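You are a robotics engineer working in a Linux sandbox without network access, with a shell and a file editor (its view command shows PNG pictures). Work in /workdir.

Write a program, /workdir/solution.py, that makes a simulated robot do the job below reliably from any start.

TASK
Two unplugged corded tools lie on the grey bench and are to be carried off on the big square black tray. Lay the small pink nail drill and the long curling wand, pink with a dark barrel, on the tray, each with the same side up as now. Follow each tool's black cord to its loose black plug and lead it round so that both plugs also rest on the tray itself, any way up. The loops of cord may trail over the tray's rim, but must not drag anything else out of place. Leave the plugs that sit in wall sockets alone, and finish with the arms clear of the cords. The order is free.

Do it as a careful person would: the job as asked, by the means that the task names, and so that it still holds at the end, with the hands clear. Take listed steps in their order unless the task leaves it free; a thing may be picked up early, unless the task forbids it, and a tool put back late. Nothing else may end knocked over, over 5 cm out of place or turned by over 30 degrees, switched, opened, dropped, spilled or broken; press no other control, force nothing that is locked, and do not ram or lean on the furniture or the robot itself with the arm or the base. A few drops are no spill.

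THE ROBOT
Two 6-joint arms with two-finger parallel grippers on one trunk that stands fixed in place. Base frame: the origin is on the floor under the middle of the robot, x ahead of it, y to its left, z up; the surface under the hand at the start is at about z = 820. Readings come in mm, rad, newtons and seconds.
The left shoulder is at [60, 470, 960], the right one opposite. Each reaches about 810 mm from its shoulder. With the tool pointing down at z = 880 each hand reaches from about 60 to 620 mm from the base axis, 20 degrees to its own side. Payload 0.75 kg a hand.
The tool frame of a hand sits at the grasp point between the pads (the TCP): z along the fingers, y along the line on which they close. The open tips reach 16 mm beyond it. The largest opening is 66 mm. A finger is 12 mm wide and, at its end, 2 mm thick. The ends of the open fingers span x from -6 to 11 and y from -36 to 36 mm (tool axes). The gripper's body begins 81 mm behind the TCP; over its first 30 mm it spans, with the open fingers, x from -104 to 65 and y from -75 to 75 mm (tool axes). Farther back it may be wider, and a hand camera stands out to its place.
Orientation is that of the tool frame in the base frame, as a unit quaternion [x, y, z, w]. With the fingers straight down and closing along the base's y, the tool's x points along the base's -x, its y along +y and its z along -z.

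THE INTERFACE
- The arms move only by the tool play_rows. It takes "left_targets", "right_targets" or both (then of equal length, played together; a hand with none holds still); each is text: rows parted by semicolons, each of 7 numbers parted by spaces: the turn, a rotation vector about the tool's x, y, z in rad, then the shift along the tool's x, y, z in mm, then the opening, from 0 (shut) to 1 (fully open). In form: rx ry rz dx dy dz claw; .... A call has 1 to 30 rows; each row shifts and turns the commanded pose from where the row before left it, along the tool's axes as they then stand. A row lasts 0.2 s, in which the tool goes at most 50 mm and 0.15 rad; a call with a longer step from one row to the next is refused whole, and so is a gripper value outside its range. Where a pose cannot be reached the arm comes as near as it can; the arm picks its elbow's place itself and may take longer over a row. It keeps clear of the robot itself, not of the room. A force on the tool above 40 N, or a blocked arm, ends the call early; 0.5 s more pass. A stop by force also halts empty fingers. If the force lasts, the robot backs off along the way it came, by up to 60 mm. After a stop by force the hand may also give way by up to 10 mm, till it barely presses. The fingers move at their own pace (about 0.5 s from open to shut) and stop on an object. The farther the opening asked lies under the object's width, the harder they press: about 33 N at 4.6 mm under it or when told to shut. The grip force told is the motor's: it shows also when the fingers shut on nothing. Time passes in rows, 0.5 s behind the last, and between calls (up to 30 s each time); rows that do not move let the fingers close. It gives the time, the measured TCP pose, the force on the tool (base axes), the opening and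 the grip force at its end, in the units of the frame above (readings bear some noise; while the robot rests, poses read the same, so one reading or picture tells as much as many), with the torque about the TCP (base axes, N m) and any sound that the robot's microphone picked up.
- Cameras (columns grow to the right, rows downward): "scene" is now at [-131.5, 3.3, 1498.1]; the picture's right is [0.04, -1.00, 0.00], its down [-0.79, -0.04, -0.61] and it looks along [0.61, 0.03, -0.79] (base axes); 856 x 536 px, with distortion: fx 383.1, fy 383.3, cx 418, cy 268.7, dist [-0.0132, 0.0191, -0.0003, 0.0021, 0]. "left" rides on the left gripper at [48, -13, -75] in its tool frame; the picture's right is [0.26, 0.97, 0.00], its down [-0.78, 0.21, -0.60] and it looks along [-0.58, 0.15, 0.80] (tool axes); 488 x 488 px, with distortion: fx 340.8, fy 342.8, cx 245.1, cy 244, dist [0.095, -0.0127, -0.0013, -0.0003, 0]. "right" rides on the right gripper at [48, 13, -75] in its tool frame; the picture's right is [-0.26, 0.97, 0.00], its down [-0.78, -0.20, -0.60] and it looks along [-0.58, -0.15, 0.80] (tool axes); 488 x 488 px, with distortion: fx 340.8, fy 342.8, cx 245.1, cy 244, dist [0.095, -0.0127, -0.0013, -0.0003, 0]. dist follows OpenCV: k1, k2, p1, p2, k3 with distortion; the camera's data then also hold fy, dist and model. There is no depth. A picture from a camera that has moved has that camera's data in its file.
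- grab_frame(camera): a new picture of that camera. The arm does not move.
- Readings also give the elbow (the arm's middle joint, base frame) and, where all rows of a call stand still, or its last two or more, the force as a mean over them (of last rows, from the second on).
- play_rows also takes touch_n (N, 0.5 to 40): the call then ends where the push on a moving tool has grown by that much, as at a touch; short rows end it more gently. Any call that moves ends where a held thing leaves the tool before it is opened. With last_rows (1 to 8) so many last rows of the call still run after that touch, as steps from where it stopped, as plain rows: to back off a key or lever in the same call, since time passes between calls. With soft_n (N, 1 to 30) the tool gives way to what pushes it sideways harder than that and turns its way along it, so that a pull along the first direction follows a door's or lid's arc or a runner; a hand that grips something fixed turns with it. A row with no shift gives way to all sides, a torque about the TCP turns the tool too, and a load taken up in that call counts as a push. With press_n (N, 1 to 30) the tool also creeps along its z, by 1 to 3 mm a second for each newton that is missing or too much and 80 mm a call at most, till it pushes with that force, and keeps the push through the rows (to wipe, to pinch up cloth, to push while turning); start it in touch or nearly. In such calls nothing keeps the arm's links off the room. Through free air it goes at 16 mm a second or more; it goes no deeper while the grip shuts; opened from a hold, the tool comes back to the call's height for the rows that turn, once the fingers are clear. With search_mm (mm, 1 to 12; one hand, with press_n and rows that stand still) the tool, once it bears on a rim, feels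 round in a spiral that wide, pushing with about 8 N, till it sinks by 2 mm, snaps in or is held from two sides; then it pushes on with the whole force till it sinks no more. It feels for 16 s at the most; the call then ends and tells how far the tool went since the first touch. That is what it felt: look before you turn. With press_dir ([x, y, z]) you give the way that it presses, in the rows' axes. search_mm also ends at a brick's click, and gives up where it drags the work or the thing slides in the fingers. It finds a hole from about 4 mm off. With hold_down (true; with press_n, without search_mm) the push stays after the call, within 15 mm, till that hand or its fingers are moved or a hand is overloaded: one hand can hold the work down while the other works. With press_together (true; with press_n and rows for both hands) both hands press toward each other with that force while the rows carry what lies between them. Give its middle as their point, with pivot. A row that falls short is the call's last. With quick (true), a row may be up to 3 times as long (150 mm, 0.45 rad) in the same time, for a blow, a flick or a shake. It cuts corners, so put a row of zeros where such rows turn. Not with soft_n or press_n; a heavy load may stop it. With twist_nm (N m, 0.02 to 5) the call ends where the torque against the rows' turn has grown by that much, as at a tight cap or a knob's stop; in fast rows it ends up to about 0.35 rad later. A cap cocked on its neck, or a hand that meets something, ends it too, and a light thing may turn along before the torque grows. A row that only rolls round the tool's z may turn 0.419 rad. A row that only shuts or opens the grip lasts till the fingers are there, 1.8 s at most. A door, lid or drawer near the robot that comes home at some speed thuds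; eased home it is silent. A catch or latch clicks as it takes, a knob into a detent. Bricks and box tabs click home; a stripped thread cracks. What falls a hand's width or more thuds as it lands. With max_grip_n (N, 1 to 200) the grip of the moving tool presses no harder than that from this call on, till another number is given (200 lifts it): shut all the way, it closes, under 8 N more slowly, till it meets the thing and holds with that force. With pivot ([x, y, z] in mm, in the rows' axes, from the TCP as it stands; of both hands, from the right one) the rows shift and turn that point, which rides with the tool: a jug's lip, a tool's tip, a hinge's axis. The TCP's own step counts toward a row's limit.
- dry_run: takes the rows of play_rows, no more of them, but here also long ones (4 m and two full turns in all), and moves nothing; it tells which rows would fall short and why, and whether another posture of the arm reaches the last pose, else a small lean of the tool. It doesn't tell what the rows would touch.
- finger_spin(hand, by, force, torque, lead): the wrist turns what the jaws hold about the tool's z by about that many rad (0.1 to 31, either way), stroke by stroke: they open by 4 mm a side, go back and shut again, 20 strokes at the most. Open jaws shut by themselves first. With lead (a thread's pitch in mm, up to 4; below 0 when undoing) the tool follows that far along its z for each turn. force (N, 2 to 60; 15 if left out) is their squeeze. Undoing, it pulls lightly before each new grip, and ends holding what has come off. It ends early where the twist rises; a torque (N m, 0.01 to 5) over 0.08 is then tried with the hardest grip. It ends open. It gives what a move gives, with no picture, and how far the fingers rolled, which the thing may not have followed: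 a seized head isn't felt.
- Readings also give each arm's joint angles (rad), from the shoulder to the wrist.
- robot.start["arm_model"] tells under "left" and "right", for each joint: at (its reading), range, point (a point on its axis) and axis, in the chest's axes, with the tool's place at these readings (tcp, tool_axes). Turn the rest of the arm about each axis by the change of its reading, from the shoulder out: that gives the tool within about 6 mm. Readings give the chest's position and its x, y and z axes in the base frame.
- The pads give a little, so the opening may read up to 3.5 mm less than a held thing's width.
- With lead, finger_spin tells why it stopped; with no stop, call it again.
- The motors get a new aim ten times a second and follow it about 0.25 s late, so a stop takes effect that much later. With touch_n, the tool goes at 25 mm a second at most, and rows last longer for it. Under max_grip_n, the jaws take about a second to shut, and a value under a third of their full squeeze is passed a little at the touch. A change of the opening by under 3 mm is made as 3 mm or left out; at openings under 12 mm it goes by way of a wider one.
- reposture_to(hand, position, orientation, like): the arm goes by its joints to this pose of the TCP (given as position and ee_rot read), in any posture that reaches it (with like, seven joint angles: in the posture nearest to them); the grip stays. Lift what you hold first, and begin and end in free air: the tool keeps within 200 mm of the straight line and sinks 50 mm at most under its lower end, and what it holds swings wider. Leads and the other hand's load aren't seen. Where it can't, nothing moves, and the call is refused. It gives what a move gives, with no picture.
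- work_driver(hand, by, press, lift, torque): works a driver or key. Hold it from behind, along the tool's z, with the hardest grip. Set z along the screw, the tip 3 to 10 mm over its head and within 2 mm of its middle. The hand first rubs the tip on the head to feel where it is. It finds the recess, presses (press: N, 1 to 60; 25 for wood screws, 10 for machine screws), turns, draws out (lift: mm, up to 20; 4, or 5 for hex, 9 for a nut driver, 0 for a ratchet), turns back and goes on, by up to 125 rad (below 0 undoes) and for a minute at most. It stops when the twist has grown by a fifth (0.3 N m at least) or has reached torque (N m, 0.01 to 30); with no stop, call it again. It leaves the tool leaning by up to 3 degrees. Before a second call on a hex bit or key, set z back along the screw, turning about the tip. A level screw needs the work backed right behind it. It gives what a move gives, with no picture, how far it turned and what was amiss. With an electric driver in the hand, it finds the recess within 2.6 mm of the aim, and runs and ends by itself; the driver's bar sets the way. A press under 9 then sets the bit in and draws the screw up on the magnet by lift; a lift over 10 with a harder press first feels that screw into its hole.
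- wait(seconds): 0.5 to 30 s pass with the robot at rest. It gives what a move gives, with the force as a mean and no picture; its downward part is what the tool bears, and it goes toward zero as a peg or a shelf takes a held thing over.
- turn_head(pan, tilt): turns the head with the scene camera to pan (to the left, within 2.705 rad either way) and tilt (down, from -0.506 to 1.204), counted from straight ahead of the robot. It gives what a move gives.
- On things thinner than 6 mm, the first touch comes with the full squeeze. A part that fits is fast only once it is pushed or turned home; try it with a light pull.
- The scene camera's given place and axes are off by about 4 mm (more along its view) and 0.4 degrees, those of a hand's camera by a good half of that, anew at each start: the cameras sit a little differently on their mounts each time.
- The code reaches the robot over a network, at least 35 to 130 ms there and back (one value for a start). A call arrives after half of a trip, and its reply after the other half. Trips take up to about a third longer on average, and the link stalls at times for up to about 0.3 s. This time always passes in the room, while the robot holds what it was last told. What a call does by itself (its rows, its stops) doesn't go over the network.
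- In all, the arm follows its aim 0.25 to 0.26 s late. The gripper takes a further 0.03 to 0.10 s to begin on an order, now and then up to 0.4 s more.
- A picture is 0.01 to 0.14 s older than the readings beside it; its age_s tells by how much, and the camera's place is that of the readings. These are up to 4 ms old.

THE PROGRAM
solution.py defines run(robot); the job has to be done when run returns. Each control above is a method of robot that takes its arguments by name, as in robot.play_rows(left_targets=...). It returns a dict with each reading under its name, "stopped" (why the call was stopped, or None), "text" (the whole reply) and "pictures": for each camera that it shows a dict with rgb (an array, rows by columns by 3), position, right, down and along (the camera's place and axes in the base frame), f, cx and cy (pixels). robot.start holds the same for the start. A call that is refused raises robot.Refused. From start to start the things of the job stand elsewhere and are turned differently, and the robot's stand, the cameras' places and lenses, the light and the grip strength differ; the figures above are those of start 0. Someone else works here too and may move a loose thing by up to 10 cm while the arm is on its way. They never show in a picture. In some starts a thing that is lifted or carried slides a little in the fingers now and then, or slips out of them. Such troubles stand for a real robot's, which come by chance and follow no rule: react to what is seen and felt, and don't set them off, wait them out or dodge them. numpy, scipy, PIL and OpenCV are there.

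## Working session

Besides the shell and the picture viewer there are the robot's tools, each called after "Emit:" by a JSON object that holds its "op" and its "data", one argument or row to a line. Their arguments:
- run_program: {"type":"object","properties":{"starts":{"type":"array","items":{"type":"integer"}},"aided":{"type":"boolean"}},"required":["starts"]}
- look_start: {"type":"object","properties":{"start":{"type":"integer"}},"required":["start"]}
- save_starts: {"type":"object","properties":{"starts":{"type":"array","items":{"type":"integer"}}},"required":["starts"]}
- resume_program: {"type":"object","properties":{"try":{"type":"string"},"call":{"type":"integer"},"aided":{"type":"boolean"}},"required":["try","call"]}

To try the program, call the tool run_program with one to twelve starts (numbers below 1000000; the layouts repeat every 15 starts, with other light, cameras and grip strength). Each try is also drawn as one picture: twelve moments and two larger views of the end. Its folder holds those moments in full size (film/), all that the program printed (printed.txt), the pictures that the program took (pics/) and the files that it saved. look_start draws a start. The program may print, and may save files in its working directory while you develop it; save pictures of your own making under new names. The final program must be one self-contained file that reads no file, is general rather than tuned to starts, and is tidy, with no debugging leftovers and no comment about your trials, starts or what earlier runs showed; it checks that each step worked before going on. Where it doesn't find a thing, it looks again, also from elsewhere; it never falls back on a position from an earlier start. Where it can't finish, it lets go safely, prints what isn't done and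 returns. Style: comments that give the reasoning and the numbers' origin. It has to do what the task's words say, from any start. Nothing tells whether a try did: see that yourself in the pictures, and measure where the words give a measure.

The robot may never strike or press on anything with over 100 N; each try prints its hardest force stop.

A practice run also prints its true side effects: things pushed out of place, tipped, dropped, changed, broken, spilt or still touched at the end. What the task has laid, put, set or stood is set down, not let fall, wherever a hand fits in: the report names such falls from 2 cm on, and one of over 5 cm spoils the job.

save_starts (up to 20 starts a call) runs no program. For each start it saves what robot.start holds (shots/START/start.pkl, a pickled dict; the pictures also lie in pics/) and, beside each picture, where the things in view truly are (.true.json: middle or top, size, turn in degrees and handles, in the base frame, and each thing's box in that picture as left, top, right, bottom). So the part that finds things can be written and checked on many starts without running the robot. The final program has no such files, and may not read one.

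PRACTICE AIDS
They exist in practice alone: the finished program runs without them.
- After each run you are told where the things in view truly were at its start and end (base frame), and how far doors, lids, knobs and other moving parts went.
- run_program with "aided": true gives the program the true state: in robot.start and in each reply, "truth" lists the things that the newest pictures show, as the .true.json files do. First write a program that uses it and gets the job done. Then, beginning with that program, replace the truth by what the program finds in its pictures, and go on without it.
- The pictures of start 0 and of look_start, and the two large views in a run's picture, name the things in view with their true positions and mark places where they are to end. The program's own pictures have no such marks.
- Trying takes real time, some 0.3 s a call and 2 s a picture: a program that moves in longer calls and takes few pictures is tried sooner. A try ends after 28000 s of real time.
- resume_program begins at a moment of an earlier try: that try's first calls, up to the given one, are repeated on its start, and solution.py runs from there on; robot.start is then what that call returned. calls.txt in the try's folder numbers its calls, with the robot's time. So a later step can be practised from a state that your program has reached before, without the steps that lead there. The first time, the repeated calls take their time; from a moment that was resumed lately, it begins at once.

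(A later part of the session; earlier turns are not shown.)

```bash
cd /workdir/dev && wc -l parts/*.py && cat parts/90_job.py
```

```text
    99 parts/00_head.py
    79 parts/10_things.py
   137 parts/20_view.py
   117 parts/30_find.py
   178 parts/40_cords.py
   124 parts/50_survey.py
    87 parts/55_close.py
   144 parts/60_model.py
    50 parts/65_reach.py
   143 parts/70_bench.py
   438 parts/75_plan.py
    87 parts/77_clips.py
   147 parts/80_arm.py
   313 parts/90_job.py
    32 parts/99_dev.py
  2175 total
# ---------------------------------------------------------------- the job

HEAD_POSES = ((0.0, 0.88), (0.2, 0.98), (-0.2, 0.98), (0.0, 0.75))  # the first shows the whole bench
MOST_ROUNDS = 18    # four moves do the job if nothing goes wrong
CLIP_OPENING = 28.0  # narrow enough for the fingers to fit between two clips


class Job:
    def __init__(self, robot):
        self.robot = robot
        self.arms = {side: Arm(robot, side) for side in (1, -1)}
        self.rng = np.random.default_rng(0)
        self.survey = None
        self.greys = {}         # the bench's colour in each hand camera
        self.histories = {WAND: History(), DRILL: History()}
        self.expected, self.sighted, self.missed = {}, {}, []       # hints for the next survey
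        self.confirmed = set()  # the tools whose plugs the survey has from a hand camera
        self.wand_goal = None   # kept free while the drill goes first
        self.order_changed = False
        self.clips, self.clip_homes = {}, {}    # the hair clips as last and as first seen

    def picture(self, camera):
        return shot(self.robot, camera)  #DEV
        return self.robot.grab_frame(camera=camera)["pictures"][camera]

    def look(self):
        """Park the arms and survey the bench; from other head poses too, if a thing is
        missing or in doubt."""
        self.park()
        found, propped = [], [shape for shape, history in self.histories.items() if history.propped]
        for head_pose in HEAD_POSES:
            self.robot.turn_head(pan=head_pose[0], tilt=head_pose[1])
            try:
                survey = Survey(self.picture("scene"), self.expected, self.sighted, self.missed, propped)
            except NotFound:
                if not found and head_pose == HEAD_POSES[-1]:
                    raise
                continue
            survey.shot = SHOTS[-1]  #DEV
            found.append((sum(survey.doubts.values()), *head_pose, survey))
            if not any(survey.doubts.values()):
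                break
        _, pan, tilt, survey = min(found)
        if (pan, tilt) != head_pose:
            self.robot.turn_head(pan=pan, tilt=tilt)
        self.survey = survey
        keep_survey(self)  #DEV
        self.clips, self.clip_homes = {**self.clips, **survey.clips}, {**survey.clips, **self.clip_homes}
        self.confirmed, self.sighted = set(self.sighted), {}
        self.expected = {shape: np.vstack([line, survey.plugs[shape].position])
                         for shape, line in survey.lines.items()}
        for shape, history in self.histories.items():
            history.pinned = history.pinned and survey.crossed(shape)
            history.propped = history.propped and not survey.on_tray(shape)[0]
        for arm in self.arms.values():
            if arm not in self.greys:
                self.greys[arm] = View(self.picture(arm.name), survey.bare_bench()).grey

    def park(self):
        for arm in self.arms.values():
            if length(arm.aim - shoulder_of(arm.side) - PARK) > 30:
                arm.park()

    def plan_for(self, shape):
        """(planner, moves) for this tool and its plug; no moves if nothing is left to do."""
        survey, history = self.survey, self.histories[shape]
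        if survey.doubts[shape] and history.misses >= 3:    # the hand cameras can't find it either
            return None, []
        if all(survey.on_tray(shape)):
            if survey.lines[shape][:, 0].min() > BASE_EDGE or not history.touch_ups:
                return None, []
            history.touch_ups -= 1
        planner = Planner(survey, shape, history, self.rng, self.wand_goal)
        cost, history.plan = planner.search()  #DEV
        note("PLAN", shape.name, cost, *["\n      %s" % m for m in history.plan])  #DEV
        return planner, history.plan  #DEV
        history.plan = planner.search()[1]
        return planner, history.plan

    def plan(self):
        """The wand goes first, as it fits only along a diagonal, unless it would come to
        lie on the drill's cord."""
        for shape, history in self.histories.items():
            if history.pinned and history.touch_ups and not all(self.survey.on_tray(shape)):
                history.touch_ups -= 1      # pulling on this cord would tow the other tool and the tray
                planner = Planner(self.survey, other_tool(shape), self.histories[other_tool(shape)], self.rng)
                planner.history.plan = planner.step_off()
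                note("PLAN step off", planner.history.plan)  #DEV
                return planner, planner.history.plan
        if self.wand_goal is not None:
            planner, moves = self.plan_for(DRILL)
            if len(moves):
                return planner, moves
            self.wand_goal = None
        planner, moves = self.plan_for(WAND)
        if not len(moves):
            return self.plan_for(DRILL)
        goals = [Pose((m[GOAL_X], m[GOAL_Y], TRAY_FLOOR), m[GOAL_YAW]) for m in moves if not m[END]]
        if goals and not self.order_changed and not all(self.survey.on_tray(DRILL)):
            if gaps(discs_at(WAND, goals[-1].position, goals[-1].yaw), planner.bench.other_cord).min() < 15:
                self.wand_goal, self.order_changed = goals[-1], True
                return self.plan_for(DRILL)
        return planner, moves

    def hand_view(self, arm):
        return View(self.picture(arm.name), self.survey.bare_bench(), self.greys[arm])

    def grasp(self, arm, planner, seen, move):
        """Take hold of a thing, with two looks on the way down. Returns its pose as this
        arm's readings have it, or None if the plan has to be made anew."""
        tool, shape = planner.shapes[0], planner.shapes[int(move[END])]
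        confirmed = shape is PLUG and tool in self.confirmed

        def hand_for(pose):
            return [path[0] for path in hand_path(planner.bench, shape, pose, move)]

        def close_up(expected, spread):
            view = self.hand_view(arm)
            pose, match = (plug_close_up(view, expected, spread) if shape is PLUG
                           else tool_close_up(view, shape, expected))
            keep_close(shape, expected, pose, match, self.greys[arm])  #DEV
            yaw = expected.yaw + wrap(2 * (pose.yaw - expected.yaw)) / 2 if confirmed else pose.yaw
            return Pose(levelled(view, pose, seen), yaw) if match > 0.48 else None

        def differs(pose, other, distance):
            return length(pose.position - other.position) > distance or abs(wrap(pose.yaw - other.yaw)) > 0.33

        arm.hover(*hand_for(seen))
        pose = close_up(seen, 16)
        if pose is None:
            if self.survey.doubts[tool] or not any(length(seen.position - place) < 25 for place in self.missed):
                self.missed.append(seen.position)
                return None
            pose = seen     # the head has now seen it there twice; the grip will tell
        elif confirmed and length(pose.position - seen.position) < 32:
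            # A tumbled plug looks different from each side; the closing fingers square it up.
            pose = Pose(pose.position, seen.yaw + np.clip(pose.yaw - seen.yaw, -0.3, 0.3))
        elif differs(pose, seen, 32):
            if shape is PLUG:
                self.sighted[tool] = pose
            return None
        arm.draw_near(*hand_for(pose))
        closer = close_up(pose, 5)
        if closer is not None and not differs(closer, pose, 14):
            pose = closer
        return pose if arm.take(shape, *hand_for(pose)) else None

    def follow_tray(self, position, axes):
        """A pose of the hand, moved along with the tray if that has been shifted."""
        old = self.survey.tray
        new = self.survey.tray_in(self.picture("scene"))
        note("tray shift", new.position - old.position, new.yaw - old.yaw)  #DEV
        if length(new.position - old.position) < 12 or outside(old, TRAY_SIZE, position) > 0:
            return position, axes
        return new.place(old.local(position)), new.axes @ old.axes.T @ axes

    def carry(self, arm, positions, axes, dodges=()):
        """Take the held thing along a path and set it down; if the way is blocked, back where
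        it was. Returns whether it has got to the path's end, and whether it is left propped up."""
        way = positions[:, 2] > positions[-1, 2] + 30
        try:
            arm.follow(positions[way], axes[way], 25)
            goal, goal_axes = self.follow_tray(positions[-1], axes[-1])
            arm.follow([goal + (arm.aim[2] - goal[2]) * UP, goal + 22 * UP], [goal_axes] * 2, 20)
        except Stopped:
            note("STOP")  #DEV
            arm.set_opening(0.0)
            if arm.width < EMPTY:   # it has slipped out
                return False, False
            reached = length(positions - arm.position).argmin()
            arm.follow(positions[reached:0:-1], axes[reached:0:-1], 25)
            return False, not arm.set_down(positions[0], axes[0])
        return True, not arm.set_down(goal, goal_axes, dodges)

    def perform(self, planner, move):
        end, arm, history = int(move[END]), self.arms[move[SIDE]], planner.history
        tool, shape = planner.shapes[0], planner.shapes[end]
        seen = (self.survey.tools, self.survey.plugs)[end][tool]
        keep_plan(planner, move)  #DEV
        pose = self.grasp(arm, planner, seen, move)
        history.misses = history.misses + 1 if pose is None else 0
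        if pose is None:
            note("NO GRASP")  #DEV
            return
        future = planner.advance(planner.now.take([0]), end, move[None])
        dodges = () if end else planner.dodges(move)
        # The hand's and the head's views differ mostly by the arm's own error, which it
        # has at the goal as well.
        move = move.copy()
        move[[GOAL_X, GOAL_Y]] += np.clip(0.6 * (pose.position - seen.position)[:2], -9, 9)
        move[GOAL_YAW] += wrap(pose.yaw - seen.yaw)
        positions, axes = hand_path(planner.bench, shape, pose, move)
        self.histories[other_tool(tool)].pinned |= not end      # until the survey shows it lying clear
        history.last_end = end
        arrived, propped = self.carry(arm, positions, axes, dodges)
        history.propped = history.propped if end else propped
        if arrived:
            self.expected[tool], history.plan = np.vstack([future.root, future.nodes()[0]]), history.plan[1:]
            history.detours += planner.done[end] or outside(planner.tray, TRAY_SIZE, positions[-1]) > 0

    def approach_clip(self, planner, colour, hold, move):
        """Bring the hand over a clip, with two looks. Returns the move's path, or None."""
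        arm, pose = self.arms[move[SIDE]], planner.clip

        def path():
            return hand_path(planner.bench, CLIP, Pose(pose.place((hold, 0, 0)), pose.yaw), move)

        for approach in (arm.hover, arm.draw_near):
            approach(*[poses[0] for poses in path()])
            view = self.hand_view(arm)
            fit = find_clip(view, colour, length((GRID - pose.position)[..., :2]) < 90, free_height=True)
            note("clip close", fit and flat(fit) - flat(pose))  #DEV
            if fit is None or is_astray(fit, planner.clip):
                return None
            pose = Pose(levelled(view, fit, planner.clip), fit.yaw)
        # The arm's own error is the same at the goal.
        move[[GOAL_X, GOAL_Y]] += (pose.position - planner.clip.position)[:2]
        move[GOAL_YAW] += wrap(pose.yaw - planner.clip.yaw)
        return path()

    def unthread(self, colour):
        planner = ClipPlanner(self.survey, self.clips, colour, self.rng)
        hold, move, shifts = planner.way_off(*threading(self.survey, planner.clip))
        note("UNTHREAD", colour, threading(self.survey, planner.clip), hold, shifts.round().tolist())  #DEV
        if move is None or not (path := self.approach_clip(planner, colour, hold, move)):
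            return
        arm, position, axes = self.arms[move[SIDE]], path[0][0], path[1][0]
        if hold > CLIP_HINGE:   # with the fingertips on it, 8 mm over the bench, the handle is right down
            arm.set_opening(5.0)
            arm.arrive(position + 7 * UP, axes, 6)
        elif not arm.take(CLIP, position, axes, CLIP_OPENING):
            return
        arm.follow(arm.aim + shifts, [axes] * 2, 7)
        if hold < CLIP_HINGE:
            arm.set_opening(CLIP_OPENING)

    def put_back(self, colour):
        planner = ClipPlanner(self.survey, self.clips, colour, self.rng)
        hold, move = planner.way_home(self.clip_homes[colour])
        note("PUT BACK", colour, hold, move)  #DEV
        if move is not None and (path := self.approach_clip(planner, colour, hold, move)):
            arm = self.arms[move[SIDE]]
            if arm.take(CLIP, path[0][0], path[1][0], CLIP_OPENING):
                self.carry(arm, *path)

    def threaded_clips(self):
        """The nearest first, as it opens the way for those behind it."""
        clips = self.survey.clips
        return sorted((colour for colour in clips if threading(self.survey, clips[colour])),
                      key=lambda colour: clips[colour].position[0])

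    def stray_clips(self):
        return [colour for colour, pose in self.survey.clips.items() if is_astray(pose, self.clip_homes[colour])]

    def see_to_clips(self, pending, action):
        """Act on each clip that is listed, and once more if it still is."""
        tried = []
        while colours := [colour for colour in pending() if tried.count(colour) < 2]:
            tried.append(colours[0])
            self.attempt(action, colours[0])

    def attempt(self, action, *arguments):
        """One round: act, end safely if the arm is stopped, and see what has come of it."""
        try:
            action(*arguments)
        except Stopped:
            note("STOPPED")  #DEV
            for arm in self.arms.values():
                arm.let_go()
        self.look()

    def work(self):
        """Go on till a survey shows nothing left to do. Returns what is not done."""
        self.look()
        self.see_to_clips(self.threaded_clips, self.unthread)
        for _ in range(MOST_ROUNDS):
            planner, moves = self.plan()
            if len(moves):
                self.attempt(self.perform, planner, moves[0])
            elif all(self.survey.on_tray(WAND) + self.survey.on_tray(DRILL)):
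                break
        self.see_to_clips(lambda: [c for c in self.threaded_clips() if c in self.stray_clips()], self.unthread)
        self.see_to_clips(self.stray_clips, self.put_back)
        return self.faults()

    def faults(self):
        survey = self.survey
        faults = ["the %s hair clip is out of place" % colour for colour in self.stray_clips()]
        for shape, line in survey.lines.items():
            tool_on_tray, plug_on_tray = survey.on_tray(shape)
            checks = {"the %s is not lying on the tray": tool_on_tray,
                      "the %s's plug is not lying on the tray": plug_on_tray,
                      "the %s's plug was not found for sure": not survey.doubts[shape],
                      "the %s's cord may touch the robot": line[:, 0].min() > BASE_EDGE - 10}
            faults += [fault % shape.name for fault, good in checks.items() if not good]
        return faults


def run(robot):
    global SAVE; SAVE = True  #DEV
    job = Job(robot)
    try:
        undone = job.work()
    except NotFound as missing:
        undone = ["cannot find %s, so the job is left as it stands" % missing]
    except robot.Refused as refusal:
        undone = ["the robot refused a move (%s), so the job is left as it stands" % refusal]
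        for arm in job.arms.values():
            with contextlib.suppress(robot.Refused):
                arm.aim, arm.aim_axes = arm.position, arm.axes
                arm.let_go()
                arm.park()
    print("Not done: " + "; ".join(undone) if undone else "Both tools and both plugs lie on the tray.")
```

```bash
cd /workdir/dev && cat parts/00_head.py parts/10_things.py parts/20_view.py parts/30_find.py
```

```text
"""Lay a nail drill, a curling wand and their two plugs on the black tray.

The program works in rounds. It parks the arms, surveys the bench with the head
camera and traces each cord from its tool to its plug. It then tries out many ways
of carrying the next thing on a model of the cord, and takes the one that drags
nothing and leaves the loop on the bench. The hand camera guides each grasp. The
next survey checks the result, and whatever is not on the tray is taken again.
Hair clips that a cord runs through are slid off it first, and put back at the end.

Units are mm, rad and N; places are in the base frame.
"""
import contextlib
import copy
from types import SimpleNamespace

import cv2
import numpy as np
from scipy import ndimage
from scipy.spatial.transform import Rotation

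UP = np.array([0.0, 0.0, 1.0])
BENCH_Z = 820.0                 # given with the task
TRAY_HALF = 150.0               # the tray is 300 mm square,
TRAY_INNER = 145.0              # with a rim about 5 mm thick
TRAY_FLOOR = BENCH_Z + 4.0
TRAY_RIM = BENCH_Z + 14.0
CORD_RADIUS = 3.5


# ---------------------------------------------------------------- geometry

def wrap(angle):
    return (angle + np.pi) % (2 * np.pi) - np.pi


def length(v):
    return np.linalg.norm(v, axis=-1)


def unit(v):
    return v / np.maximum(length(v), 1e-9)[..., None]


def heading(v):
    return np.arctan2(v[..., 1], v[..., 0])


def along(angle):
    """The level unit vector(s) with this heading."""
    return np.stack([np.cos(angle), np.sin(angle), np.zeros_like(angle)], -1)


def turn(vector):
    """Rotation matrices for rotation vectors of any leading shape."""
    vector = np.asarray(vector, float)
    return Rotation.from_rotvec(vector.reshape(-1, 3)).as_matrix().reshape(vector.shape + (3,))


def turn_z(angle):
    return turn(np.multiply.outer(angle, UP))


def resample(line, count):
    """So many points, evenly spaced along a polyline."""
    run = np.r_[0, np.cumsum(length(np.diff(line, axis=0)))]
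    at = np.linspace(0, run[-1], count)
    return np.stack([np.interp(at, run, column) for column in line.T], -1)


def ramp(value, zero, one):
    """A soft threshold: 0 at `zero`, 1 at `one`."""
    return np.clip((value - zero) / (one - zero), 0.0, 1.0)


def rounded_box(low, high, radius):
    """Points whose convex hull is a box with rounded edges."""
    low, high = np.add(low, radius), np.subtract(high, radius)
    grid = np.stack(np.meshgrid(*[[-1, -0.45, -0.01, 0.01, 0.45, 1]] * 3), -1).reshape(-1, 3)
    normals = unit(grid[np.abs(grid).max(1) == 1])
    return np.where(normals > 0, high, low) + radius * normals


def climb(score, start, steps, halvings=4):
    """Pattern search for the maximum of `score`; returns (value, parameters)."""
    best, steps = np.array(start, float), np.array(steps, float)
    value = score(best)
    for _ in range(halvings):
        for _ in range(12):
            before = value
            for move in np.diag(steps)[steps > 0]:
                for trial in (best + move, best - move):
                    result = score(trial)
                    if result > value:
                        value, best = result, trial
                        break
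            if value == before:
                break
        steps /= 2
    return value, best
# ---------------------------------------------------------------- the things

class Shape:
    """A thing's measures. Its frame sits in the middle of the part that is gripped,
    with x pointing away from the cord and z up."""

    def __init__(self, name, size, rounding, rest, anchor, outline, grasp, widths):
        self.name = name
        self.size = np.array(size, float)
        self.body = rounded_box(-self.size / 2, self.size / 2, rounding)
        self.rest = rest                            # the frame's height over its support
        self.anchor = np.array([anchor, 0.0, 0.0])  # where the cord begins
        self.discs = np.array(outline, float)       # the footprint as discs: x, y, radius
        self.grasp = np.array(grasp, float)         # the TCP's place
        self.widths = widths                        # what a sound grip on it may read


# Measured on the things. The fingers keep off the rocker switches, which sit on top
# near the middle of both bodies, and take the tools near their centres of mass.
DRILL = Shape("nail drill", (130, 28, 28), 10, 14, -65,
              [(-52, 0, 21), (-26, 0, 15), (0, 0, 15), (26, 0, 15), (52, 0, 15),
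               (74, 0, 9), (92, 0, 6), (110, 0, 6)], (-14, 0, 8), (22, 38))
WAND = Shape("curling wand", (140, 34, 34), 10, 25, -70,
             [(-57, -11, 13), (-57, 11, 13), (-30, 0, 18), (0, 0, 18), (30, 0, 18), (55, 0, 18),
              (70, -22, 10), (70, 22, 10), (85, 0, 13), (110, 0, 13), (135, 0, 13),
              (162, 0, 13), (190, 0, 13), (217, 0, 15)], (38, 0, 2), (28, 44))
PLUG = Shape("plug", (39, 35, 25), 5, 30, -36, [(0, 0, 26), (-28, 0, 8)], (0, 0, -1), (20, 54))
# A hair clip's frame sits in its flat base, with x toward the raised handle.
CLIP = Shape("hair clip", (100, 13, 3), 1, 1.5, 0, [(x, 0, 7) for x in range(-44, 45, 11)],
             (0, 0, 16), (8, 19))
CLIP_HUES = {"pink": 0.35, "purple": 0.97, "teal": 3.2, "yellow": 4.9}  # headings of (red, blue) over green
CORD_LENGTH = {DRILL: 870.0, WAND: 770.0}   # from the tool's rear end to the plug's sleeve

WAND_BARREL = rounded_box((66, -12.5, -12.5), (220, 12.5, 12.5), 11)
WAND_TIP = rounded_box((212, -12.5, -12.5), (230, 12.5, 12.5), 8)
PLUG_SLEEVE = rounded_box((-37, -5.5, -5.5), (-15, 5.5, 5.5), 4)
CLIP_HINGE, CLIP_HEIGHT = 22.0, 18.0
CLIP_RIDGE = np.array([(-50, 5), (-22, 10), (CLIP_HINGE, 12), (50, 23)])   # x and z along its top
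CLIP_LEVER = [np.array([(x, y, z - down) for x, z in profile for y in (-6.5, 6.5) for down in (0, 3)])
              for profile in ([*CLIP_RIDGE[:3], (CLIP_HINGE + 4, 3)], CLIP_RIDGE[2:])]
TRAY_SIZE = (2 * TRAY_HALF, 2 * TRAY_HALF, TRAY_RIM - BENCH_Z)
SCALE_SIZE = (220, 170, 18)
SCALE_TOP = BENCH_Z + SCALE_SIZE[2]
MIXER_SIZE = (270, 170, 20)     # its foot; the column stands at the far end


class Pose:
    """A place, a heading of the x axis, a roll about that axis, and its dip."""

    def __init__(self, position, yaw, roll=0.0, dip=0.0):
        self.position, self.yaw, self.roll, self.dip = np.array(position, float), float(yaw), roll, dip
        (cy, cr, cd), (sy, sr, sd) = np.cos([yaw, roll, dip]), np.sin([yaw, roll, dip])
        self.axes = (np.array([[cy * cd, -sy, cy * sd], [sy * cd, cy, sy * sd], [-sd, 0, cd]])
                     @ np.array([[1, 0, 0], [0, cr, -sr], [0, sr, cr]]))

    def place(self, points):
        return np.asarray(points, float) @ self.axes.T + self.position

    def local(self, points):
        return (points - self.position) @ self.axes


def standing_box(size):
    return rounded_box((-size[0] / 2, -size[1] / 2, 0), (size[0] / 2, size[1] / 2, size[2]), 4)


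def outside(pose, size, points):
    """How far the points lie outside a box's footprint; negative inside."""
    return (np.abs(pose.local(points)[..., :2]) - np.array(size[:2]) / 2).max(-1)


def other_tool(shape):
    return DRILL if shape is WAND else WAND


def parts_of(shape, pose):
    """A thing's convex parts, for its silhouette."""
    extras = {DRILL: [], WAND: [WAND_BARREL, WAND_TIP], PLUG: [PLUG_SLEEVE], CLIP: CLIP_LEVER}[shape]
    return [pose.place(part) for part in [shape.body] + extras]
# ---------------------------------------------------------------- pictures

CELL = 2.0      # of the bench map: a little under one pixel of the head camera
MAP_X = np.arange(40.0, 920.0, CELL)
MAP_Y = np.arange(-800.0, 800.0, CELL)
GRID = np.stack(np.meshgrid(MAP_X, MAP_Y, [0.0], indexing="ij"), -1)[:, :, 0]


def cell_of(points):
    i = np.clip(((points[..., 0] - MAP_X[0]) / CELL + 0.5).astype(int), 0, len(MAP_X) - 1)
    j = np.clip(((points[..., 1] - MAP_Y[0]) / CELL + 0.5).astype(int), 0, len(MAP_Y) - 1)
    return i, j


def marked(points):
    mask = np.zeros(GRID.shape[:2], bool)
    mask[cell_of(points)] = True
    return mask


def blur(image, sigma):
    return cv2.GaussianBlur(image.astype(np.float32), (0, 0), sigma)


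def distance_to(mask):
    """For each map cell, the distance in mm to the nearest cell of the mask."""
    return cv2.distanceTransform((~mask).astype(np.uint8), cv2.DIST_L2, 5).clip(0, 1e4) * CELL


def grown(mask, radius):
    return distance_to(mask) <= radius


def opened(mask, radius):
    """The parts of a map mask into which a disc of this radius fits."""
    return grown(distance_to(~mask) > radius, radius)


class View:
    """One picture, with its colours measured against the bench's grey, which takes
    out the light and the camera's colour cast."""

    def __init__(self, picture, bench_points, grey=None):
        self.lens = picture
        self.eye = np.array(picture["position"], float)
        self.axes = np.stack([picture["right"], picture["down"], picture["along"]], 1)
        rgb = picture["rgb"].astype(np.float32)
        self.shape = rgb.shape[:2]
        self.grey = self.bench_grey(rgb, bench_points, grey)
        rgb /= self.grey
        self.light = rgb.mean(2)
        self.red = blur(rgb[..., 0] - rgb[..., 1], 0.7)
        self.blue = blur(rgb[..., 2] - rgb[..., 1], 0.7)
        # Against the bench's 1.0, black plastic reads 0.2 to 0.45 and shadows from 0.55.
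        self.dark = ramp(self.light, 0.6, 0.43)
        # Red over green is 0.15 on the wand, 0.28 on the drill and under 0.07 on stains.
        # Orange and brown lack blue; purple has too much of it.
        self.pink = (ramp(self.red, 0.05, 0.11) * ramp(self.light, 0.45, 0.7)
                     * ramp(self.blue, -0.09, -0.04) * ramp(self.blue - 0.5 * self.red, 0.05, 0.0))
        # In a very bright picture pink burns out to white, but in narrower patches than the bench.
        burnt = ramp(picture["rgb"][..., 0].astype(np.float32), 246, 253) * ramp(self.grey[0], 170, 200)
        self.pink = np.maximum(self.pink, burnt - ndimage.grey_opening(burnt, int(picture["f"] / 16)))
        # Yellow, teal and purple, which neither a tool nor the bench has.
        self.gaudy = ramp(np.maximum(np.abs(self.blue), -self.red), 0.15, 0.25)

    def bench_grey(self, rgb, points, known):
        """The median colour at places of bare bench; the known one if too few are in view."""
        u, v = np.round(self.project(points)).astype(int).T
        seen = (u >= 0) & (v >= 0) & (u < self.shape[1]) & (v < self.shape[0])
        colours = rgb[v[seen], u[seen]]
        if known is None and len(colours) < 200:
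            colours = rgb.reshape(-1, 3)
        level = np.percentile(colours[:, 1], 80) if known is None else known[1]
        colours = colours[colours[:, 1] > 0.6 * level]
        if len(colours) < 200 and known is not None:
            return known
        green = np.median(colours[:, 1])
        return (green * np.median(colours / colours[:, 1:2], 0)).astype(np.float32)

    def project(self, points):
        q = (points - self.eye) @ self.axes
        depth = np.maximum(q[..., 2], 5.0)
        x, y = q[..., 0] / depth, q[..., 1] / depth
        k1, k2, p1, p2, k3 = self.lens.get("dist", np.zeros(5))
        r2 = np.minimum(x * x + y * y, 3.0)     # the lens model holds only inside the picture
        gain = 1 + r2 * (k1 + r2 * (k2 + r2 * k3))
        u = x * gain + 2 * p1 * x * y + p2 * (r2 + 2 * x * x)
        v = y * gain + 2 * p2 * x * y + p1 * (r2 + 2 * y * y)
        return np.stack([self.lens["f"] * u + self.lens["cx"],
                         self.lens.get("fy", self.lens["f"]) * v + self.lens["cy"]], -1)

    def steepness(self):
        """For each pixel, the sine of the angle at which it looks down."""
        v, u = np.indices(self.shape)
        rays = np.dstack([u - self.lens["cx"], v - self.lens["cy"], np.full(self.shape, self.lens["f"])])
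        return -unit(rays) @ self.axes[2]

    def at_height(self, points, z):
        """The points moved along their lines of sight to the height z."""
        ray = points - self.eye
        return self.eye + ray * ((z - self.eye[2]) / ray[..., 2])[..., None]

    def sample(self, image, points):
        """The image's values at a two-dimensional array of points."""
        return cv2.remap(image.astype(np.float32), self.project(points).astype(np.float32), None,
                         cv2.INTER_LINEAR)

    def from_above(self, image, z):
        """The image as a bench map, true for what lies at the height z."""
        return self.sample(image, GRID + z * UP)

    def cover(self, parts):
        """(window, share of each of its pixels) that these convex parts cover."""
        hulls = [cv2.convexHull(self.project(p).clip(-2e3, 3e3).astype(np.float32))[:, 0]
                 for p in parts]
        corners, limit = np.vstack(hulls), np.array(self.shape[::-1])
        low = np.clip(np.floor(corners.min(0)) - 1, 0, limit - 1).astype(int)
        high = np.clip(np.ceil(corners.max(0)) + 2, low + 1, limit).astype(int)
        width, height = high - low
        fine = 6 if width * height < 4000 else 3
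        canvas = np.zeros((height * fine, width * fine), np.uint8)
        for hull in hulls:
            fixed_point = (((hull - low + 0.5) * fine - 0.5) * 16).astype(np.int32)
            cv2.fillConvexPoly(canvas, fixed_point, 255, shift=4)
        share = cv2.resize(canvas, (width, height), interpolation=cv2.INTER_AREA) / np.float32(255)
        return (slice(low[1], high[1]), slice(low[0], high[0])), share

    def mask(self, parts):
        image = np.zeros(self.shape, np.float32)
        window, share = self.cover(parts)
        image[window] = share
        return image

    def overlap(self, vote, parts):
        """The sum of the pixels' votes, for or against, inside the parts' silhouette."""
        window, share = self.cover(parts)
        return float((vote[window] * share).sum())
# ---------------------------------------------------------------- finding the tray and the tools

def find_front_edge(view):
    """The x of the bench's front edge: where, coming from the robot, grey takes over."""
    plain = (view.light > 0.72) & (np.abs(view.red) < 0.1) & (np.abs(view.blue) < 0.1)
    share = view.from_above(plain, BENCH_Z)[:, np.abs(MAP_Y) < 450].mean(1)
    return MAP_X[np.argmax(ndimage.median_filter(share, 9) > 0.4)] + 3.0


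def find_box(view, image, size, unknown):
    """The pose of a low box of this size, or None: a rectangle in which `image` is high
    just inside the border and low just outside. `unknown` pixels vote neither way."""
    seen = view.from_above(image * (1 - unknown) + 0.3 * unknown, BENCH_Z + 0.6 * size[2])[::2, ::2]
    span = np.arange(-240.0, 241.0, 2 * CELL)
    offsets = np.stack(np.meshgrid(span, span, [0.0], indexing="ij"), -1)[:, :, 0]
    best = (0.0, 0.0, 0.0, 0.0)
    limit = 45 if size[0] == size[1] else 90
    for yaw in np.radians(np.arange(-limit, limit, 4.5)):
        reach = outside(Pose((0, 0, 0), yaw), size, offsets)
        inner, outer = (reach > -22) & (reach < -4), (reach > 4) & (reach < 22)
        score = cv2.filter2D(seen, -1, inner / inner.sum() - outer / outer.sum())
        score[:, np.abs(MAP_Y[::2]) > 640] = 0      # the parked hands
        i, j = np.unravel_index(score.argmax(), score.shape)
        best = max(best, (score[i, j], MAP_X[2 * i], MAP_Y[2 * j], yaw))
    if best[0] < 0.52:      # a corner of any larger thing makes under 0.5
        return None
    return fit_box(view, (2 * image - 1) * (1 - unknown), size, Pose((best[1], best[2], BENCH_Z), best[3]), 3)


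def fit_box(view, vote, size, start, step):
    """Fit a low box's silhouette. Where the votes leave it open, it stays at `start`."""
    corners = standing_box(size)

    def pose_of(p):
        return Pose(start.position + (p[0], p[1], 0), start.yaw + p[2] / TRAY_HALF)

    return pose_of(climb(lambda p: view.overlap(vote, [pose_of(p).place(corners)]) - 5 * length(p),
                         np.zeros(3), [step] * 3)[1])


def tool_likeness(view, shape, pink, centres, yaw):
    """How well a tool with this heading matches at each centre; about 1 for the tool."""
    def mean(image, xs, ys, z=0.0):
        offsets = np.array([(x, y, z) for x in xs for y in ys], float) @ turn_z(yaw).T
        return view.sample(image, centres[:, None] + offsets).mean(1)

    half = shape.size[0] / 2
    spine = np.linspace(8 - half, half - 8, 9)
    score = (mean(pink, spine, (-8, 0, 8)) - 0.5 * mean(pink, spine, (-30, 30))
             - 0.3 * mean(pink, (-half - 14, half + 18), (-5, 5)))
    depth = mean(view.red, spine, (-4, 4))
    if shape is WAND:
        return (score + 0.5 * (mean(view.dark, range(100, 200, 20), (-5, 5)) - 1)
                + 0.4 * (mean(pink, (218, 224), (-4, 4)) - 0.6) - 4 * np.maximum(depth - 0.16, 0))
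    brown_bit = ramp(mean(view.red - view.blue, (101, 106, 111), (0,)), 0.06, 0.2)
    gaudy = mean(view.gaudy, np.linspace(-100, 100, 11), (-40, -20, 0, 20, 40))  # the hair clips
    return score + 0.25 * brown_bit - 4 * np.maximum(0.17 - depth, 0) - 1.5 * gaudy


def fit_tool(view, shape, vote, start, free_height):
    """Fit the silhouette of a thing's coloured parts. Returns the pose and the share of
    the silhouette that has the colour."""
    parts = [shape.body] + {DRILL: [], WAND: [WAND_TIP], CLIP: CLIP_LEVER}[shape]
    area = view.mask([start.place(p) for p in parts]).sum()
    bright = ramp(view.light, 0.55, 0.75) * (vote < 0)      # where the barrel can't be

    def pose_of(p):
        moved = start.place((p[0], p[1], 0.0))
        return Pose(view.at_height(moved, moved[2] + p[2]), start.yaw + p[3])

    def score(p):
        # The height is known to some 6 mm; the silhouette's size may correct that.
        doubt = 0.01 * area * (p[2] / 6) ** 2
        if shape is WAND:
            doubt += 0.6 * view.overlap(bright, [pose_of(p).place(WAND_BARREL)])
        return view.overlap(vote, [pose_of(p).place(part) for part in parts]) - doubt

    pose = pose_of(climb(score, np.zeros(4), (6, 4, 4 * free_height, 0.04))[1])
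    placed = [pose.place(part) for part in parts]
    seen = max(view.overlap(vote != 0, placed), 0.4 * area, 1.0)
    return pose, view.overlap(vote > 0, placed) / seen


def find_tool(view, shape, tray, pink):
    """A tool's pose from the head camera, or None."""
    z = BENCH_Z + shape.rest
    core = blur(view.from_above(pink, z), 2.5) > 0.3
    core[(MAP_X < 150) | (MAP_X > 820)] = False
    centres = GRID[::2, ::2][core[::2, ::2]] + z * UP
    if not len(centres):
        return None
    yaws = np.radians(np.arange(-180, 180, 3))
    scores = np.array([tool_likeness(view, shape, pink, centres, yaw) for yaw in yaws])
    k, n = np.unravel_index(scores.argmax(), scores.shape)
    if scores[k, n] < 0.5:
        return None
    centre = centres[n]
    if np.abs(tray.local(centre)[:2]).max() < TRAY_HALF:
        centre = view.at_height(centre, TRAY_FLOOR + shape.rest)
    return fit_tool(view, shape, 2 * pink - 0.9, Pose(centre, yaws[k]), False)[0]


def find_clip(view, colour, allowed, free_height=False):
    """The pose of the hair clip of this colour inside a mask of the map, or None."""
    chroma = np.dstack([view.red, view.blue]) / (blur(view.light, 0.7) + 0.1)[..., None]
    image = ramp(length(chroma), 0.1, 0.24) * ramp(np.abs(wrap(heading(chroma) - CLIP_HUES[colour])), 0.36, 0.26)
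    vote = np.where(length(chroma) > 0.17, 1.4 * image - 0.4, 2 * image - 1)    # other clips may hide it
    labels, count = ndimage.label(grown((view.from_above(image, TRACE_Z) > 0.5) & allowed, 6))
    fits = []
    for points in (GRID[labels == label + 1] for label in range(count)):
        spreads, ways = np.linalg.eigh(np.cov(points[:, :2].T))
        if 20 < spreads[1] ** 0.5 < 42 and spreads[0] < 0.3 * spreads[1]:   # a bar 70 to 145 mm long
            middle = points.mean(0) + (BENCH_Z + CLIP.rest) * UP
            fits += [fit_tool(view, CLIP, vote, Pose(middle, heading(way)), free_height)
                     for way in (ways[:, 1], -ways[:, 1])]
    return max((pose for pose, share in fits if share > 0.5), default=None,
               key=lambda pose: view.overlap(vote, parts_of(CLIP, pose)))
```

```bash
cd /workdir/dev && cat parts/50_survey.py parts/55_close.py parts/80_arm.py
```

```text
# ---------------------------------------------------------------- the survey

class NotFound(Exception):
    pass


class Survey:
    """All that one picture of the head camera shows.

    What the robot has done and seen since the last one helps to settle doubts, as where
    the two cords run together: `expected` holds, for each tool, points of its cord up to
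    the plug's middle; `sighted` the pose of its plug, if a hand camera has seen that;
    `missed` places where a hand camera has found nothing; `propped` the tools that were
    felt to land on something.
    """

    def __init__(self, picture, expected=(), sighted=(), missed=(), propped=()):
        self.propped = propped
        middle = (GRID[..., 0] > 260) & (GRID[..., 0] < 700) & (np.abs(GRID[..., 1]) < 540)
        self.view = view = View(picture, GRID[middle][::13] + BENCH_Z * UP)
        self.find_boxes()
        self.tools, pink = {}, view.pink
        covered = np.zeros(view.shape, np.float32)
        for shape in (WAND, DRILL):
            self.tools[shape] = pose = find_tool(view, shape, self.tray, pink * (1 - covered))
            if pose is None:
                raise NotFound("the " + shape.name)
            covered = np.maximum(covered, cv2.dilate(view.mask(parts_of(shape, pose)), np.ones((3, 3))))
        # 1/11 rad is twice a plug's width, as the head sees it.
        self.rubber, behind = rubber_image(view, self.tray, int(picture["f"] / 11) | 1, self.big, covered)
        self.covered = covered
        free = middle.any(1, keepdims=True) & ~grown(view.from_above(covered, TRACE_Z) > 0.5, 14)
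        self.clips = {colour: pose for colour in CLIP_HUES if (pose := find_clip(view, colour, free))}
        hidden = view.from_above(np.max([covered, view.gaudy, pink], 0), TRACE_Z) > 0.4
        costs = step_costs(view, self.rubber, behind, self.tray, hidden, self.front_edge)
        blobs = [(score - 0.3 * any(length(centre - place) < 25 for place in missed), centre)
                 for score, centre in plug_candidates(view, self.rubber, behind)]
        self.follow_cords(costs, blobs, expected, sighted)

    def find_boxes(self):
        view = self.view
        self.front_edge = find_front_edge(view)
        # The robot's own dark base shows in front of the bench.
        big = view.mask([rounded_box((0, -700, BENCH_Z), (self.front_edge - 2, 700, BENCH_Z + 2), 1)])
        self.tray = find_box(view, view.dark, TRAY_SIZE, np.maximum(big, view.pink))
        if self.tray is None:
            raise NotFound("the tray")
        big = np.maximum(big, view.mask([self.tray.place(standing_box(TRAY_SIZE))]))
        lilac = ramp(blur(view.blue + view.red, 1), 0.02, 0.06) * ramp(view.blue, 0.0, 0.025)
        self.mixer = find_box(view, lilac, MIXER_SIZE, big)
        depth = distance_to(view.from_above(lilac, BENCH_Z + MIXER_SIZE[2]) < 0.5)[MAP_X < 800]
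        if self.mixer is None and depth.max() > 30:     # burnt out, all but the disc near its front
            self.mixer = Pose(GRID[np.unravel_index(depth.argmax(), depth.shape)] + (58, 0, BENCH_Z), 0)
        self.scale = find_box(view, view.dark, SCALE_SIZE, big)
        if self.scale is not None:
            big = np.maximum(big, view.mask([self.scale.place(standing_box(SCALE_SIZE))]))
        self.big = ramp(blur(big, 0.7), 0.1, 0.6)

    def follow_cords(self, costs, blobs, expected, sighted):
        """Trace each tool's cord to each blob that could be a plug, and keep the best pair."""
        view, options = self.view, []
        for shape, pose in self.tools.items():
            hint, ends = None, [(score, centre, None) for score, centre in blobs if score > 0.2]
            if shape in expected:
                hint = view.at_height(expected[shape], TRACE_Z)
                ends = [(score - 0.3 * ramp(length(centre - expected[shape][-1]), 20, 140), centre, None)
                        for score, centre, _ in ends]
            if shape in sighted:
                ends = [(1.0, sighted[shape].position, sighted[shape].yaw)]
            trace = Trace(costs, view.at_height(pose.place(shape.anchor), TRACE_Z), CORD_LENGTH[shape], hint)
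            options.append([])
            for score, centre, yaw in ends:
                cost, line = trace.line_to(view.at_height(centre, TRACE_Z), yaw)
                options[-1].append((cost - 20 * score, centre, line))
        pairs = [(a, b) for a in options[0] for b in options[1] if length(a[1] - b[1]) > 30]
        if not pairs:
            raise NotFound("a plug")
        note("pairs", [(round(float(a[0] + b[0]), 1), a[1][:2].round().tolist(), b[1][:2].round().tolist()) for a, b in sorted(pairs, key=lambda p: p[0][0] + p[1][0])[:3]])  #DEV
        self.plugs, self.lines, self.doubts = {}, {}, {}
        vote = (2 * self.rubber - 1) * (1 - self.covered) * np.maximum(1 - self.big, tray_floor(view, self.tray))
        for shape, (cost, centre, line) in zip(self.tools, min(pairs, key=lambda pair: pair[0][0] + pair[1][0])):
            if outside(self.tray, TRAY_SIZE, centre) < 0:
                centre = view.at_height(centre, TRAY_FLOOR + PLUG.rest)
            yaw = heading(view.at_height(centre, TRACE_Z) - line[-1])
            self.plugs[shape] = (sighted[shape] if shape in sighted else
                                 fit_plug(view, vote, Pose(centre, yaw), yaw + np.array([-0.3, 0.3]), 0.05)[0])
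            # A clear cord and plug cost about -13; a line forced through to a shadow, over 0.
            self.lines[shape], self.doubts[shape] = line, max(cost + 2, 0)

    def tray_in(self, picture):
        """The tray's pose in a later picture from the same head pose, with an arm in the way.
        The tray can't be where the bench shows, nor where another dark thing was before."""
        view = View(picture, self.bare_bench(), self.view.grey)
        before = view.mask([self.tray.place(standing_box(TRAY_SIZE))])
        possible = np.maximum(ramp(view.light, 0.8, 0.62), view.pink) * np.maximum(before, 1 - self.view.dark)
        return fit_box(view, 2 * possible - 1, TRAY_SIZE, self.tray, 8)

    def bare_bench(self):
        """Points of the bench's top with nothing on or near them."""
        view = self.view
        plain = (np.abs(blur(view.light, 1) - 1) < 0.2) & (np.maximum(view.pink, view.gaudy) < 0.3)
        bare = (distance_to(view.from_above(plain, BENCH_Z) < 0.5) > 16) & (GRID[..., 0] < 760)
        return GRID[::3, ::3][bare[::3, ::3]] + BENCH_Z * UP

    def crossed(self, shape):
        """Whether this tool's cord runs across the other tool, over it or under it."""
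        other = other_tool(shape)
        footprint = discs_at(other, self.tools[other].position, self.tools[other].yaw)
        return gaps(as_discs(self.lines[shape]), footprint).min() < 0

    def on_tray(self, shape):
        """Whether this tool, and whether its plug, lies inside the rim and on no other thing."""
        things = [(s, pose) for s in self.tools for s, pose in ((s, self.tools[s]), (PLUG, self.plugs[s]))]
        answers = []
        for kind, pose in ((shape, self.tools[shape]), (PLUG, self.plugs[shape])):
            discs = discs_at(kind, pose.position, pose.yaw)
            # Of two things that overlap, the smaller one counts as lying on top, unless the
            # hand has felt otherwise; then anything close by may be the prop.
            felt = kind in self.propped
            under = [discs_at(s, p.position, p.yaw) for s, p in things
                     if p is not pose and (felt or s not in self.propped and s.size[0] >= kind.size[0])]
            gap = min((gaps(discs[:1] if kind is PLUG else discs, d).min() for d in under), default=np.inf)
            answers.append(tray_margin(self.tray, kind, discs) > -6 and gap > (5 if felt else -12))
        return answers
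# ---------------------------------------------------------------- close looks with a hand camera

def edge_images(view):
    """For 12 directions across an edge, how clear an edge each pixel has. A step of 15 %
    in brightness counts in full, so a plug on the tray counts as much as on the bench."""
    angles, images = np.arange(12) * np.pi / 12, 0.0
    for channel in (np.log(view.light + 0.05), 2.0 * view.red / (blur(view.light, 1) + 0.1)):
        down, right = np.gradient(blur(channel, 1.3))
        across = np.abs([right * np.cos(a) + down * np.sin(a) for a in angles])
        images = np.maximum(images, np.tanh(np.maximum(across - np.roll(across, 6, 0) - 0.008, 0) / 0.035))
    return images


def outline_of(view, parts):
    """Pixels along the silhouette of two convex parts, and the direction across it at each."""
    hulls = [cv2.convexHull(view.project(part).astype(np.float32))[:, 0] for part in parts]
    pixels, directions = [], []
    for hull, other, count in zip(hulls, hulls[::-1], (61, 31)):
        ring = resample(np.vstack([hull, hull[:1]]), count)
        middles = (ring[1:] + ring[:-1]) / 2
        free = [cv2.pointPolygonTest(other, tuple(point), False) < 0 for point in middles]
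        pixels.append(middles[free])
        directions.append(np.round(heading(np.diff(ring, axis=0))[free] * 12 / np.pi + 6).astype(int) % 12)
    return np.vstack(pixels), np.concatenate(directions)


def plug_close_up(view, expected, spread):
    """The plug's pose and a measure of the match (over 0.5 for a plug), from its outline.
    `spread` is how far in mm it may lie from where it is expected."""
    edges = edge_images(view)
    not_rubber = blur(np.maximum(ramp(view.light, 0.6, 0.95), view.gaudy), 2)
    filling = 0.6 * PLUG.body[::13]
    pixel = length(expected.position - view.eye) / view.lens["f"]
    shifts = np.stack(np.meshgrid(*[np.arange(-2.5 * spread, 2.5 * spread, 2.0) / pixel] * 2), -1).reshape(-1, 2)

    def match(pose, images, shift):
        pixels, directions = outline_of(view, parts_of(PLUG, pose))
        limit = np.array(view.shape[::-1]) - 1
        (u, v), (a, b) = (np.clip(p + shift[:, None] + 0.5, 0, limit).astype(int).T
                          for p in (pixels, view.project(pose.place(filling))))
        doubt = (0.02 * (length(shift) * pixel / spread) ** 2 + 0.015 * pose.roll ** 2 + 0.03 * pose.dip ** 2
                 + 0.02 * ((pose.position[2] - expected.position[2]) / 8) ** 2
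                 + 0.04 * min(abs(wrap(pose.yaw - expected.yaw)), 1.0))
        return images[directions[:, None], v, u].mean(0) - 0.3 * not_rubber[b, a].mean(0) - doubt

    coarse = np.array([blur(cv2.dilate(image, np.ones((5, 5))), 1.5) for image in edges])
    fine = np.array([blur(cv2.dilate(image, np.ones((3, 3))), 1.2) for image in edges])
    starts = []
    for yaw in expected.yaw + np.radians(np.arange(0, 360, 15)):
        for tilt in ((0.0, 0.0), (-0.6, 0.0), (0.6, 0.0), (1.5, 0.0), (0.0, 0.8)):
            scores = match(Pose(expected.position, yaw, *tilt), coarse, shifts)
            moved = expected.position + view.axes[:, :2] @ shifts[scores.argmax()] * pixel
            starts.append((scores.max(), *view.at_height(moved, expected.position[2]), yaw, *tilt))

    def pose_of(p):
        return Pose(view.at_height(np.r_[p[:2], expected.position[2]], p[2]), *p[3:])

    def score(p):
        far = 0.02 * (length(p[:2] - expected.position[:2]) / spread) ** 2
        return match(pose_of(p), fine, np.zeros((1, 2)))[0] - far

    value, best = max((climb(score, start[1:], (2, 2, 5, 0.12, 0.25, 0.25), 3)
                       for start in sorted(starts)[-8:]), key=lambda fit: fit[0])
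    return pose_of(best), value


def tool_close_up(view, shape, expected):
    """A tool's pose and the share of its silhouette that is pink. Dark pixels may be a
    finger or a cord in front of it, so they count little."""
    hue, lit = blur(view.red / (view.light + 0.1), 1.5), view.light > 0.5
    inside = lit & (view.mask([expected.place(shape.body)]) > 0.5)
    if inside.sum() < 100:
        return expected, 0.0
    # The wand is so pale that the threshold has to come from the picture itself. The
    # bench beside it catches up to half of its hue.
    plain, full = np.percentile(hue[lit], 30).clip(-0.03, 0.02), np.percentile(hue[inside], 75)
    pink = ramp((hue - plain) / max(full - plain, 0.05), 0.42, 0.68)
    pink *= ramp(view.light, 0.36, 0.5) * (1 - view.gaudy)
    pink[ndimage.binary_fill_holes(pink > 0.9)] = 1     # the switch and the lamp
    return fit_tool(view, shape, (2 * pink - 0.9) * (1 - 0.6 * view.dark), expected, True)


def levelled(view, pose, seen):
    """A fitted place, brought nearer to the height at which the thing was `seen` to lie:
    the silhouette's size is a poor measure of that."""
    height = seen.position[2] + np.clip(0.4 * (pose.position[2] - seen.position[2]), -4, 6)
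    return view.at_height(pose.position, height)
# ---------------------------------------------------------------- moving the arms

FULL_OPENING = 66.0
EMPTY = 8.0             # fingers that shut further hold nothing, or only a cord
PROPPED = 18.0          # two cords under a thing raise it by 14 mm, a plug by over 22
ROW_TURN = 0.14         # a row may turn by 0.15 rad at most
NEAR = np.array([0.0, 0.0, -45.0])      # from a grasp: the fingertips are still just above the thing
PARK = np.array([260.0, 0.0, 160.0])    # from the shoulder: there the arm hides none of the things


class Stopped(Exception):
    pass


class Arm:
    """Rows are steps from the commanded pose, so that is kept here beside the measured one."""

    def __init__(self, robot, side):
        self.robot, self.side, self.name = robot, side, "left" if side > 0 else "right"
        self.read(robot.start)
        self.aim, self.aim_axes = self.position, self.axes
        self.opening = self.release = FULL_OPENING

    def read(self, reply):
        self.position = np.array(reply[self.name + "_position"], float)
        self.axes = Rotation.from_quat(reply[self.name + "_ee_rot"]).as_matrix()
        self.width = reply[self.name + "_grip_width"]
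        self.reply = reply  #DEV

    def play(self, rows):
        for first in range(0, len(rows), 30):
            text = ";".join(" ".join("%.5f" % value for value in (*row, self.opening / FULL_OPENING))
                            for row in rows[first:first + 30])
            reply = self.robot.play_rows(**{self.name + "_targets": text})
            self.read(reply)
            note("   ", self.name, reply["time_s"], self.aim.round(), (self.position - self.aim).round(1), "F", reply[self.name + "_force"], "w", self.width, "q", np.array(reply[self.name + "_joint angles"]), reply["stopped"] or "")  #DEV
            if reply["stopped"]:
                self.stop(reply["stopped"])
        # The soft joints give by up to 35 mm and 0.06 rad; much more is a pose out of reach.
        if (length(self.position - self.aim) > 55
                or Rotation.from_matrix(self.axes.T @ self.aim_axes).magnitude() > 0.2):
            self.stop("the arm fell short")

    def stop(self, reason):
        self.aim, self.aim_axes = self.position, self.axes
        raise Stopped(reason)

    def follow(self, positions, axes, step):
        """Go through these poses, by at most `step` mm a row."""
        rows = []
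        for position, frame in zip(positions, axes):
            spin, shift = Rotation.from_matrix(self.aim_axes.T @ frame).as_rotvec(), position - self.aim
            count = int(max(length(spin) / ROW_TURN, length(shift) / step) - 1e-3) + 1
            rows += [(*spin / count, *shift @ self.aim_axes @ turn(spin * k / count) / count)
                     for k in range(count)]
            self.aim, self.aim_axes = position, frame
        self.play(rows)

    def arrive(self, position, axes, step):
        """Go on downward to a pose. The arm trails its aim by the same few mm as long as
        it keeps its direction, so the aim is set off by that much."""
        self.follow([position + self.aim - self.position], [axes], step)

    def swing(self, position, axes):
        """Go straight through free air, turning the way round that the wrist's roll allows."""
        change, ways = axes @ self.aim_axes.T, []
        short = np.arctan2(change[1, 0] - change[0, 1], change[0, 0] + change[1, 1])
        for spin in (short, short - np.copysign(2 * np.pi, short)):
            tilt = Rotation.from_matrix(turn_z(-spin) @ change).as_rotvec()
            count = int(max((abs(spin) + length(tilt)) / ROW_TURN, length(position - self.aim) / 40)) + 2
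            shares = np.linspace(0, 1, count)
            positions = self.aim + np.outer(shares, position - self.aim)
            frames = turn_z(shares * spin) @ turn(np.outer(shares, tilt)) @ self.aim_axes
            ways.append((positions[1:], within_reach(self.side, positions, frames)[1:]))
        self.follow(*min(ways, key=lambda way: posture(self.side, *way)[3].max()), 40)

    def set_opening(self, opening):
        self.opening = min(opening, FULL_OPENING)
        self.play([(0.0,) * 6] * 2)

    def hover(self, position, axes):
        """Come down to where the camera sees the whole of a thing that is to be grasped so."""
        place = position + axes @ HOVER
        self.swing(place + 30 * UP, axes)
        self.follow([place], [within_reach(self.side, place, axes)], 30)

    def draw_near(self, position, axes):
        self.arrive(position + axes @ NEAR, axes, 20)

    def take(self, shape, position, axes, opening=FULL_OPENING):
        """Go on to the grasp and shut the fingers; they open again unless they read the thing's width."""
        if opening != self.opening:
            self.set_opening(opening)
        self.arrive(position, axes, 15)
        self.set_opening(0.0)
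        sound = shape.widths[0] < self.width < shape.widths[1]
        # A plug that its cord twists would wedge itself between half-open fingers and ride
        # up with them. For other things they open less, for the neighbours' sake.
        self.release = FULL_OPENING if shape is PLUG else self.width + 16
        if not sound:
            self.set_opening(opening)
        return sound

    def set_down(self, position, axes, dodges=()):
        """Lower the thing till it bears on what is under it, and let go. If that is more than
        a cord or two, it is first tried again, shifted by each of `dodges`. Returns whether it lies flat."""
        place, dodges = position, list(dodges)
        while True:
            self.arrive(place - 3 * UP, axes, 10)
            flat = self.position[2] < place[2] + PROPPED
            note("landed", self.position[2] - place[2], place - position)  #DEV
            if flat or not dodges:
                self.set_opening(self.release)
                return flat
            last, place = place, position + dodges.pop(0)
            axes = within_reach(self.side, place, axes)
            self.follow([last + 60 * UP, place + 60 * UP, place + 22 * UP], [axes] * 3, 20)

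    def let_go(self):
        """After a stop: if the hand still holds something, lower it till it touches, then open."""
        if self.opening > 0:
            return
        if self.width > EMPTY and self.aim[2] > BENCH_Z + 30:
            with contextlib.suppress(Stopped):
                self.follow([np.r_[self.aim[:2], BENCH_Z + 20]], [self.aim_axes], 8)
        with contextlib.suppress(Stopped):
            self.set_opening(self.release)

    def park(self):
        """Draw the empty fingers out along themselves, rise and go to the parking place."""
        place = shoulder_of(self.side) + PARK
        for _ in range(3):
            try:
                if self.aim[2] < BENCH_Z + 110:
                    # Rising, the hand runs true to its aim, so that is set to where it is.
                    back = (np.r_[self.position[:2], self.aim[2]]
                            - np.outer((12, 45, 90), self.aim_axes[:, 2]) + np.outer((0, 0, 45), UP))
                    self.follow(back, [self.aim_axes] * 2 + [within_reach(self.side, back[2], self.aim_axes)], 25)
                self.opening = FULL_OPENING
                self.swing(place, DOWN)
                return
            except Stopped:
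                continue
        # Elbow up, facing ahead, with the wrist bent down and unturned.
        self.read(self.robot.reposture_to(hand=self.name, position=place.tolist(), orientation=[0, 1, 0, 0],
                                          like=[0, -0.3, 0, 1.7, 0, 1.7, 0]))
        self.aim, self.aim_axes = self.position, self.axes
```

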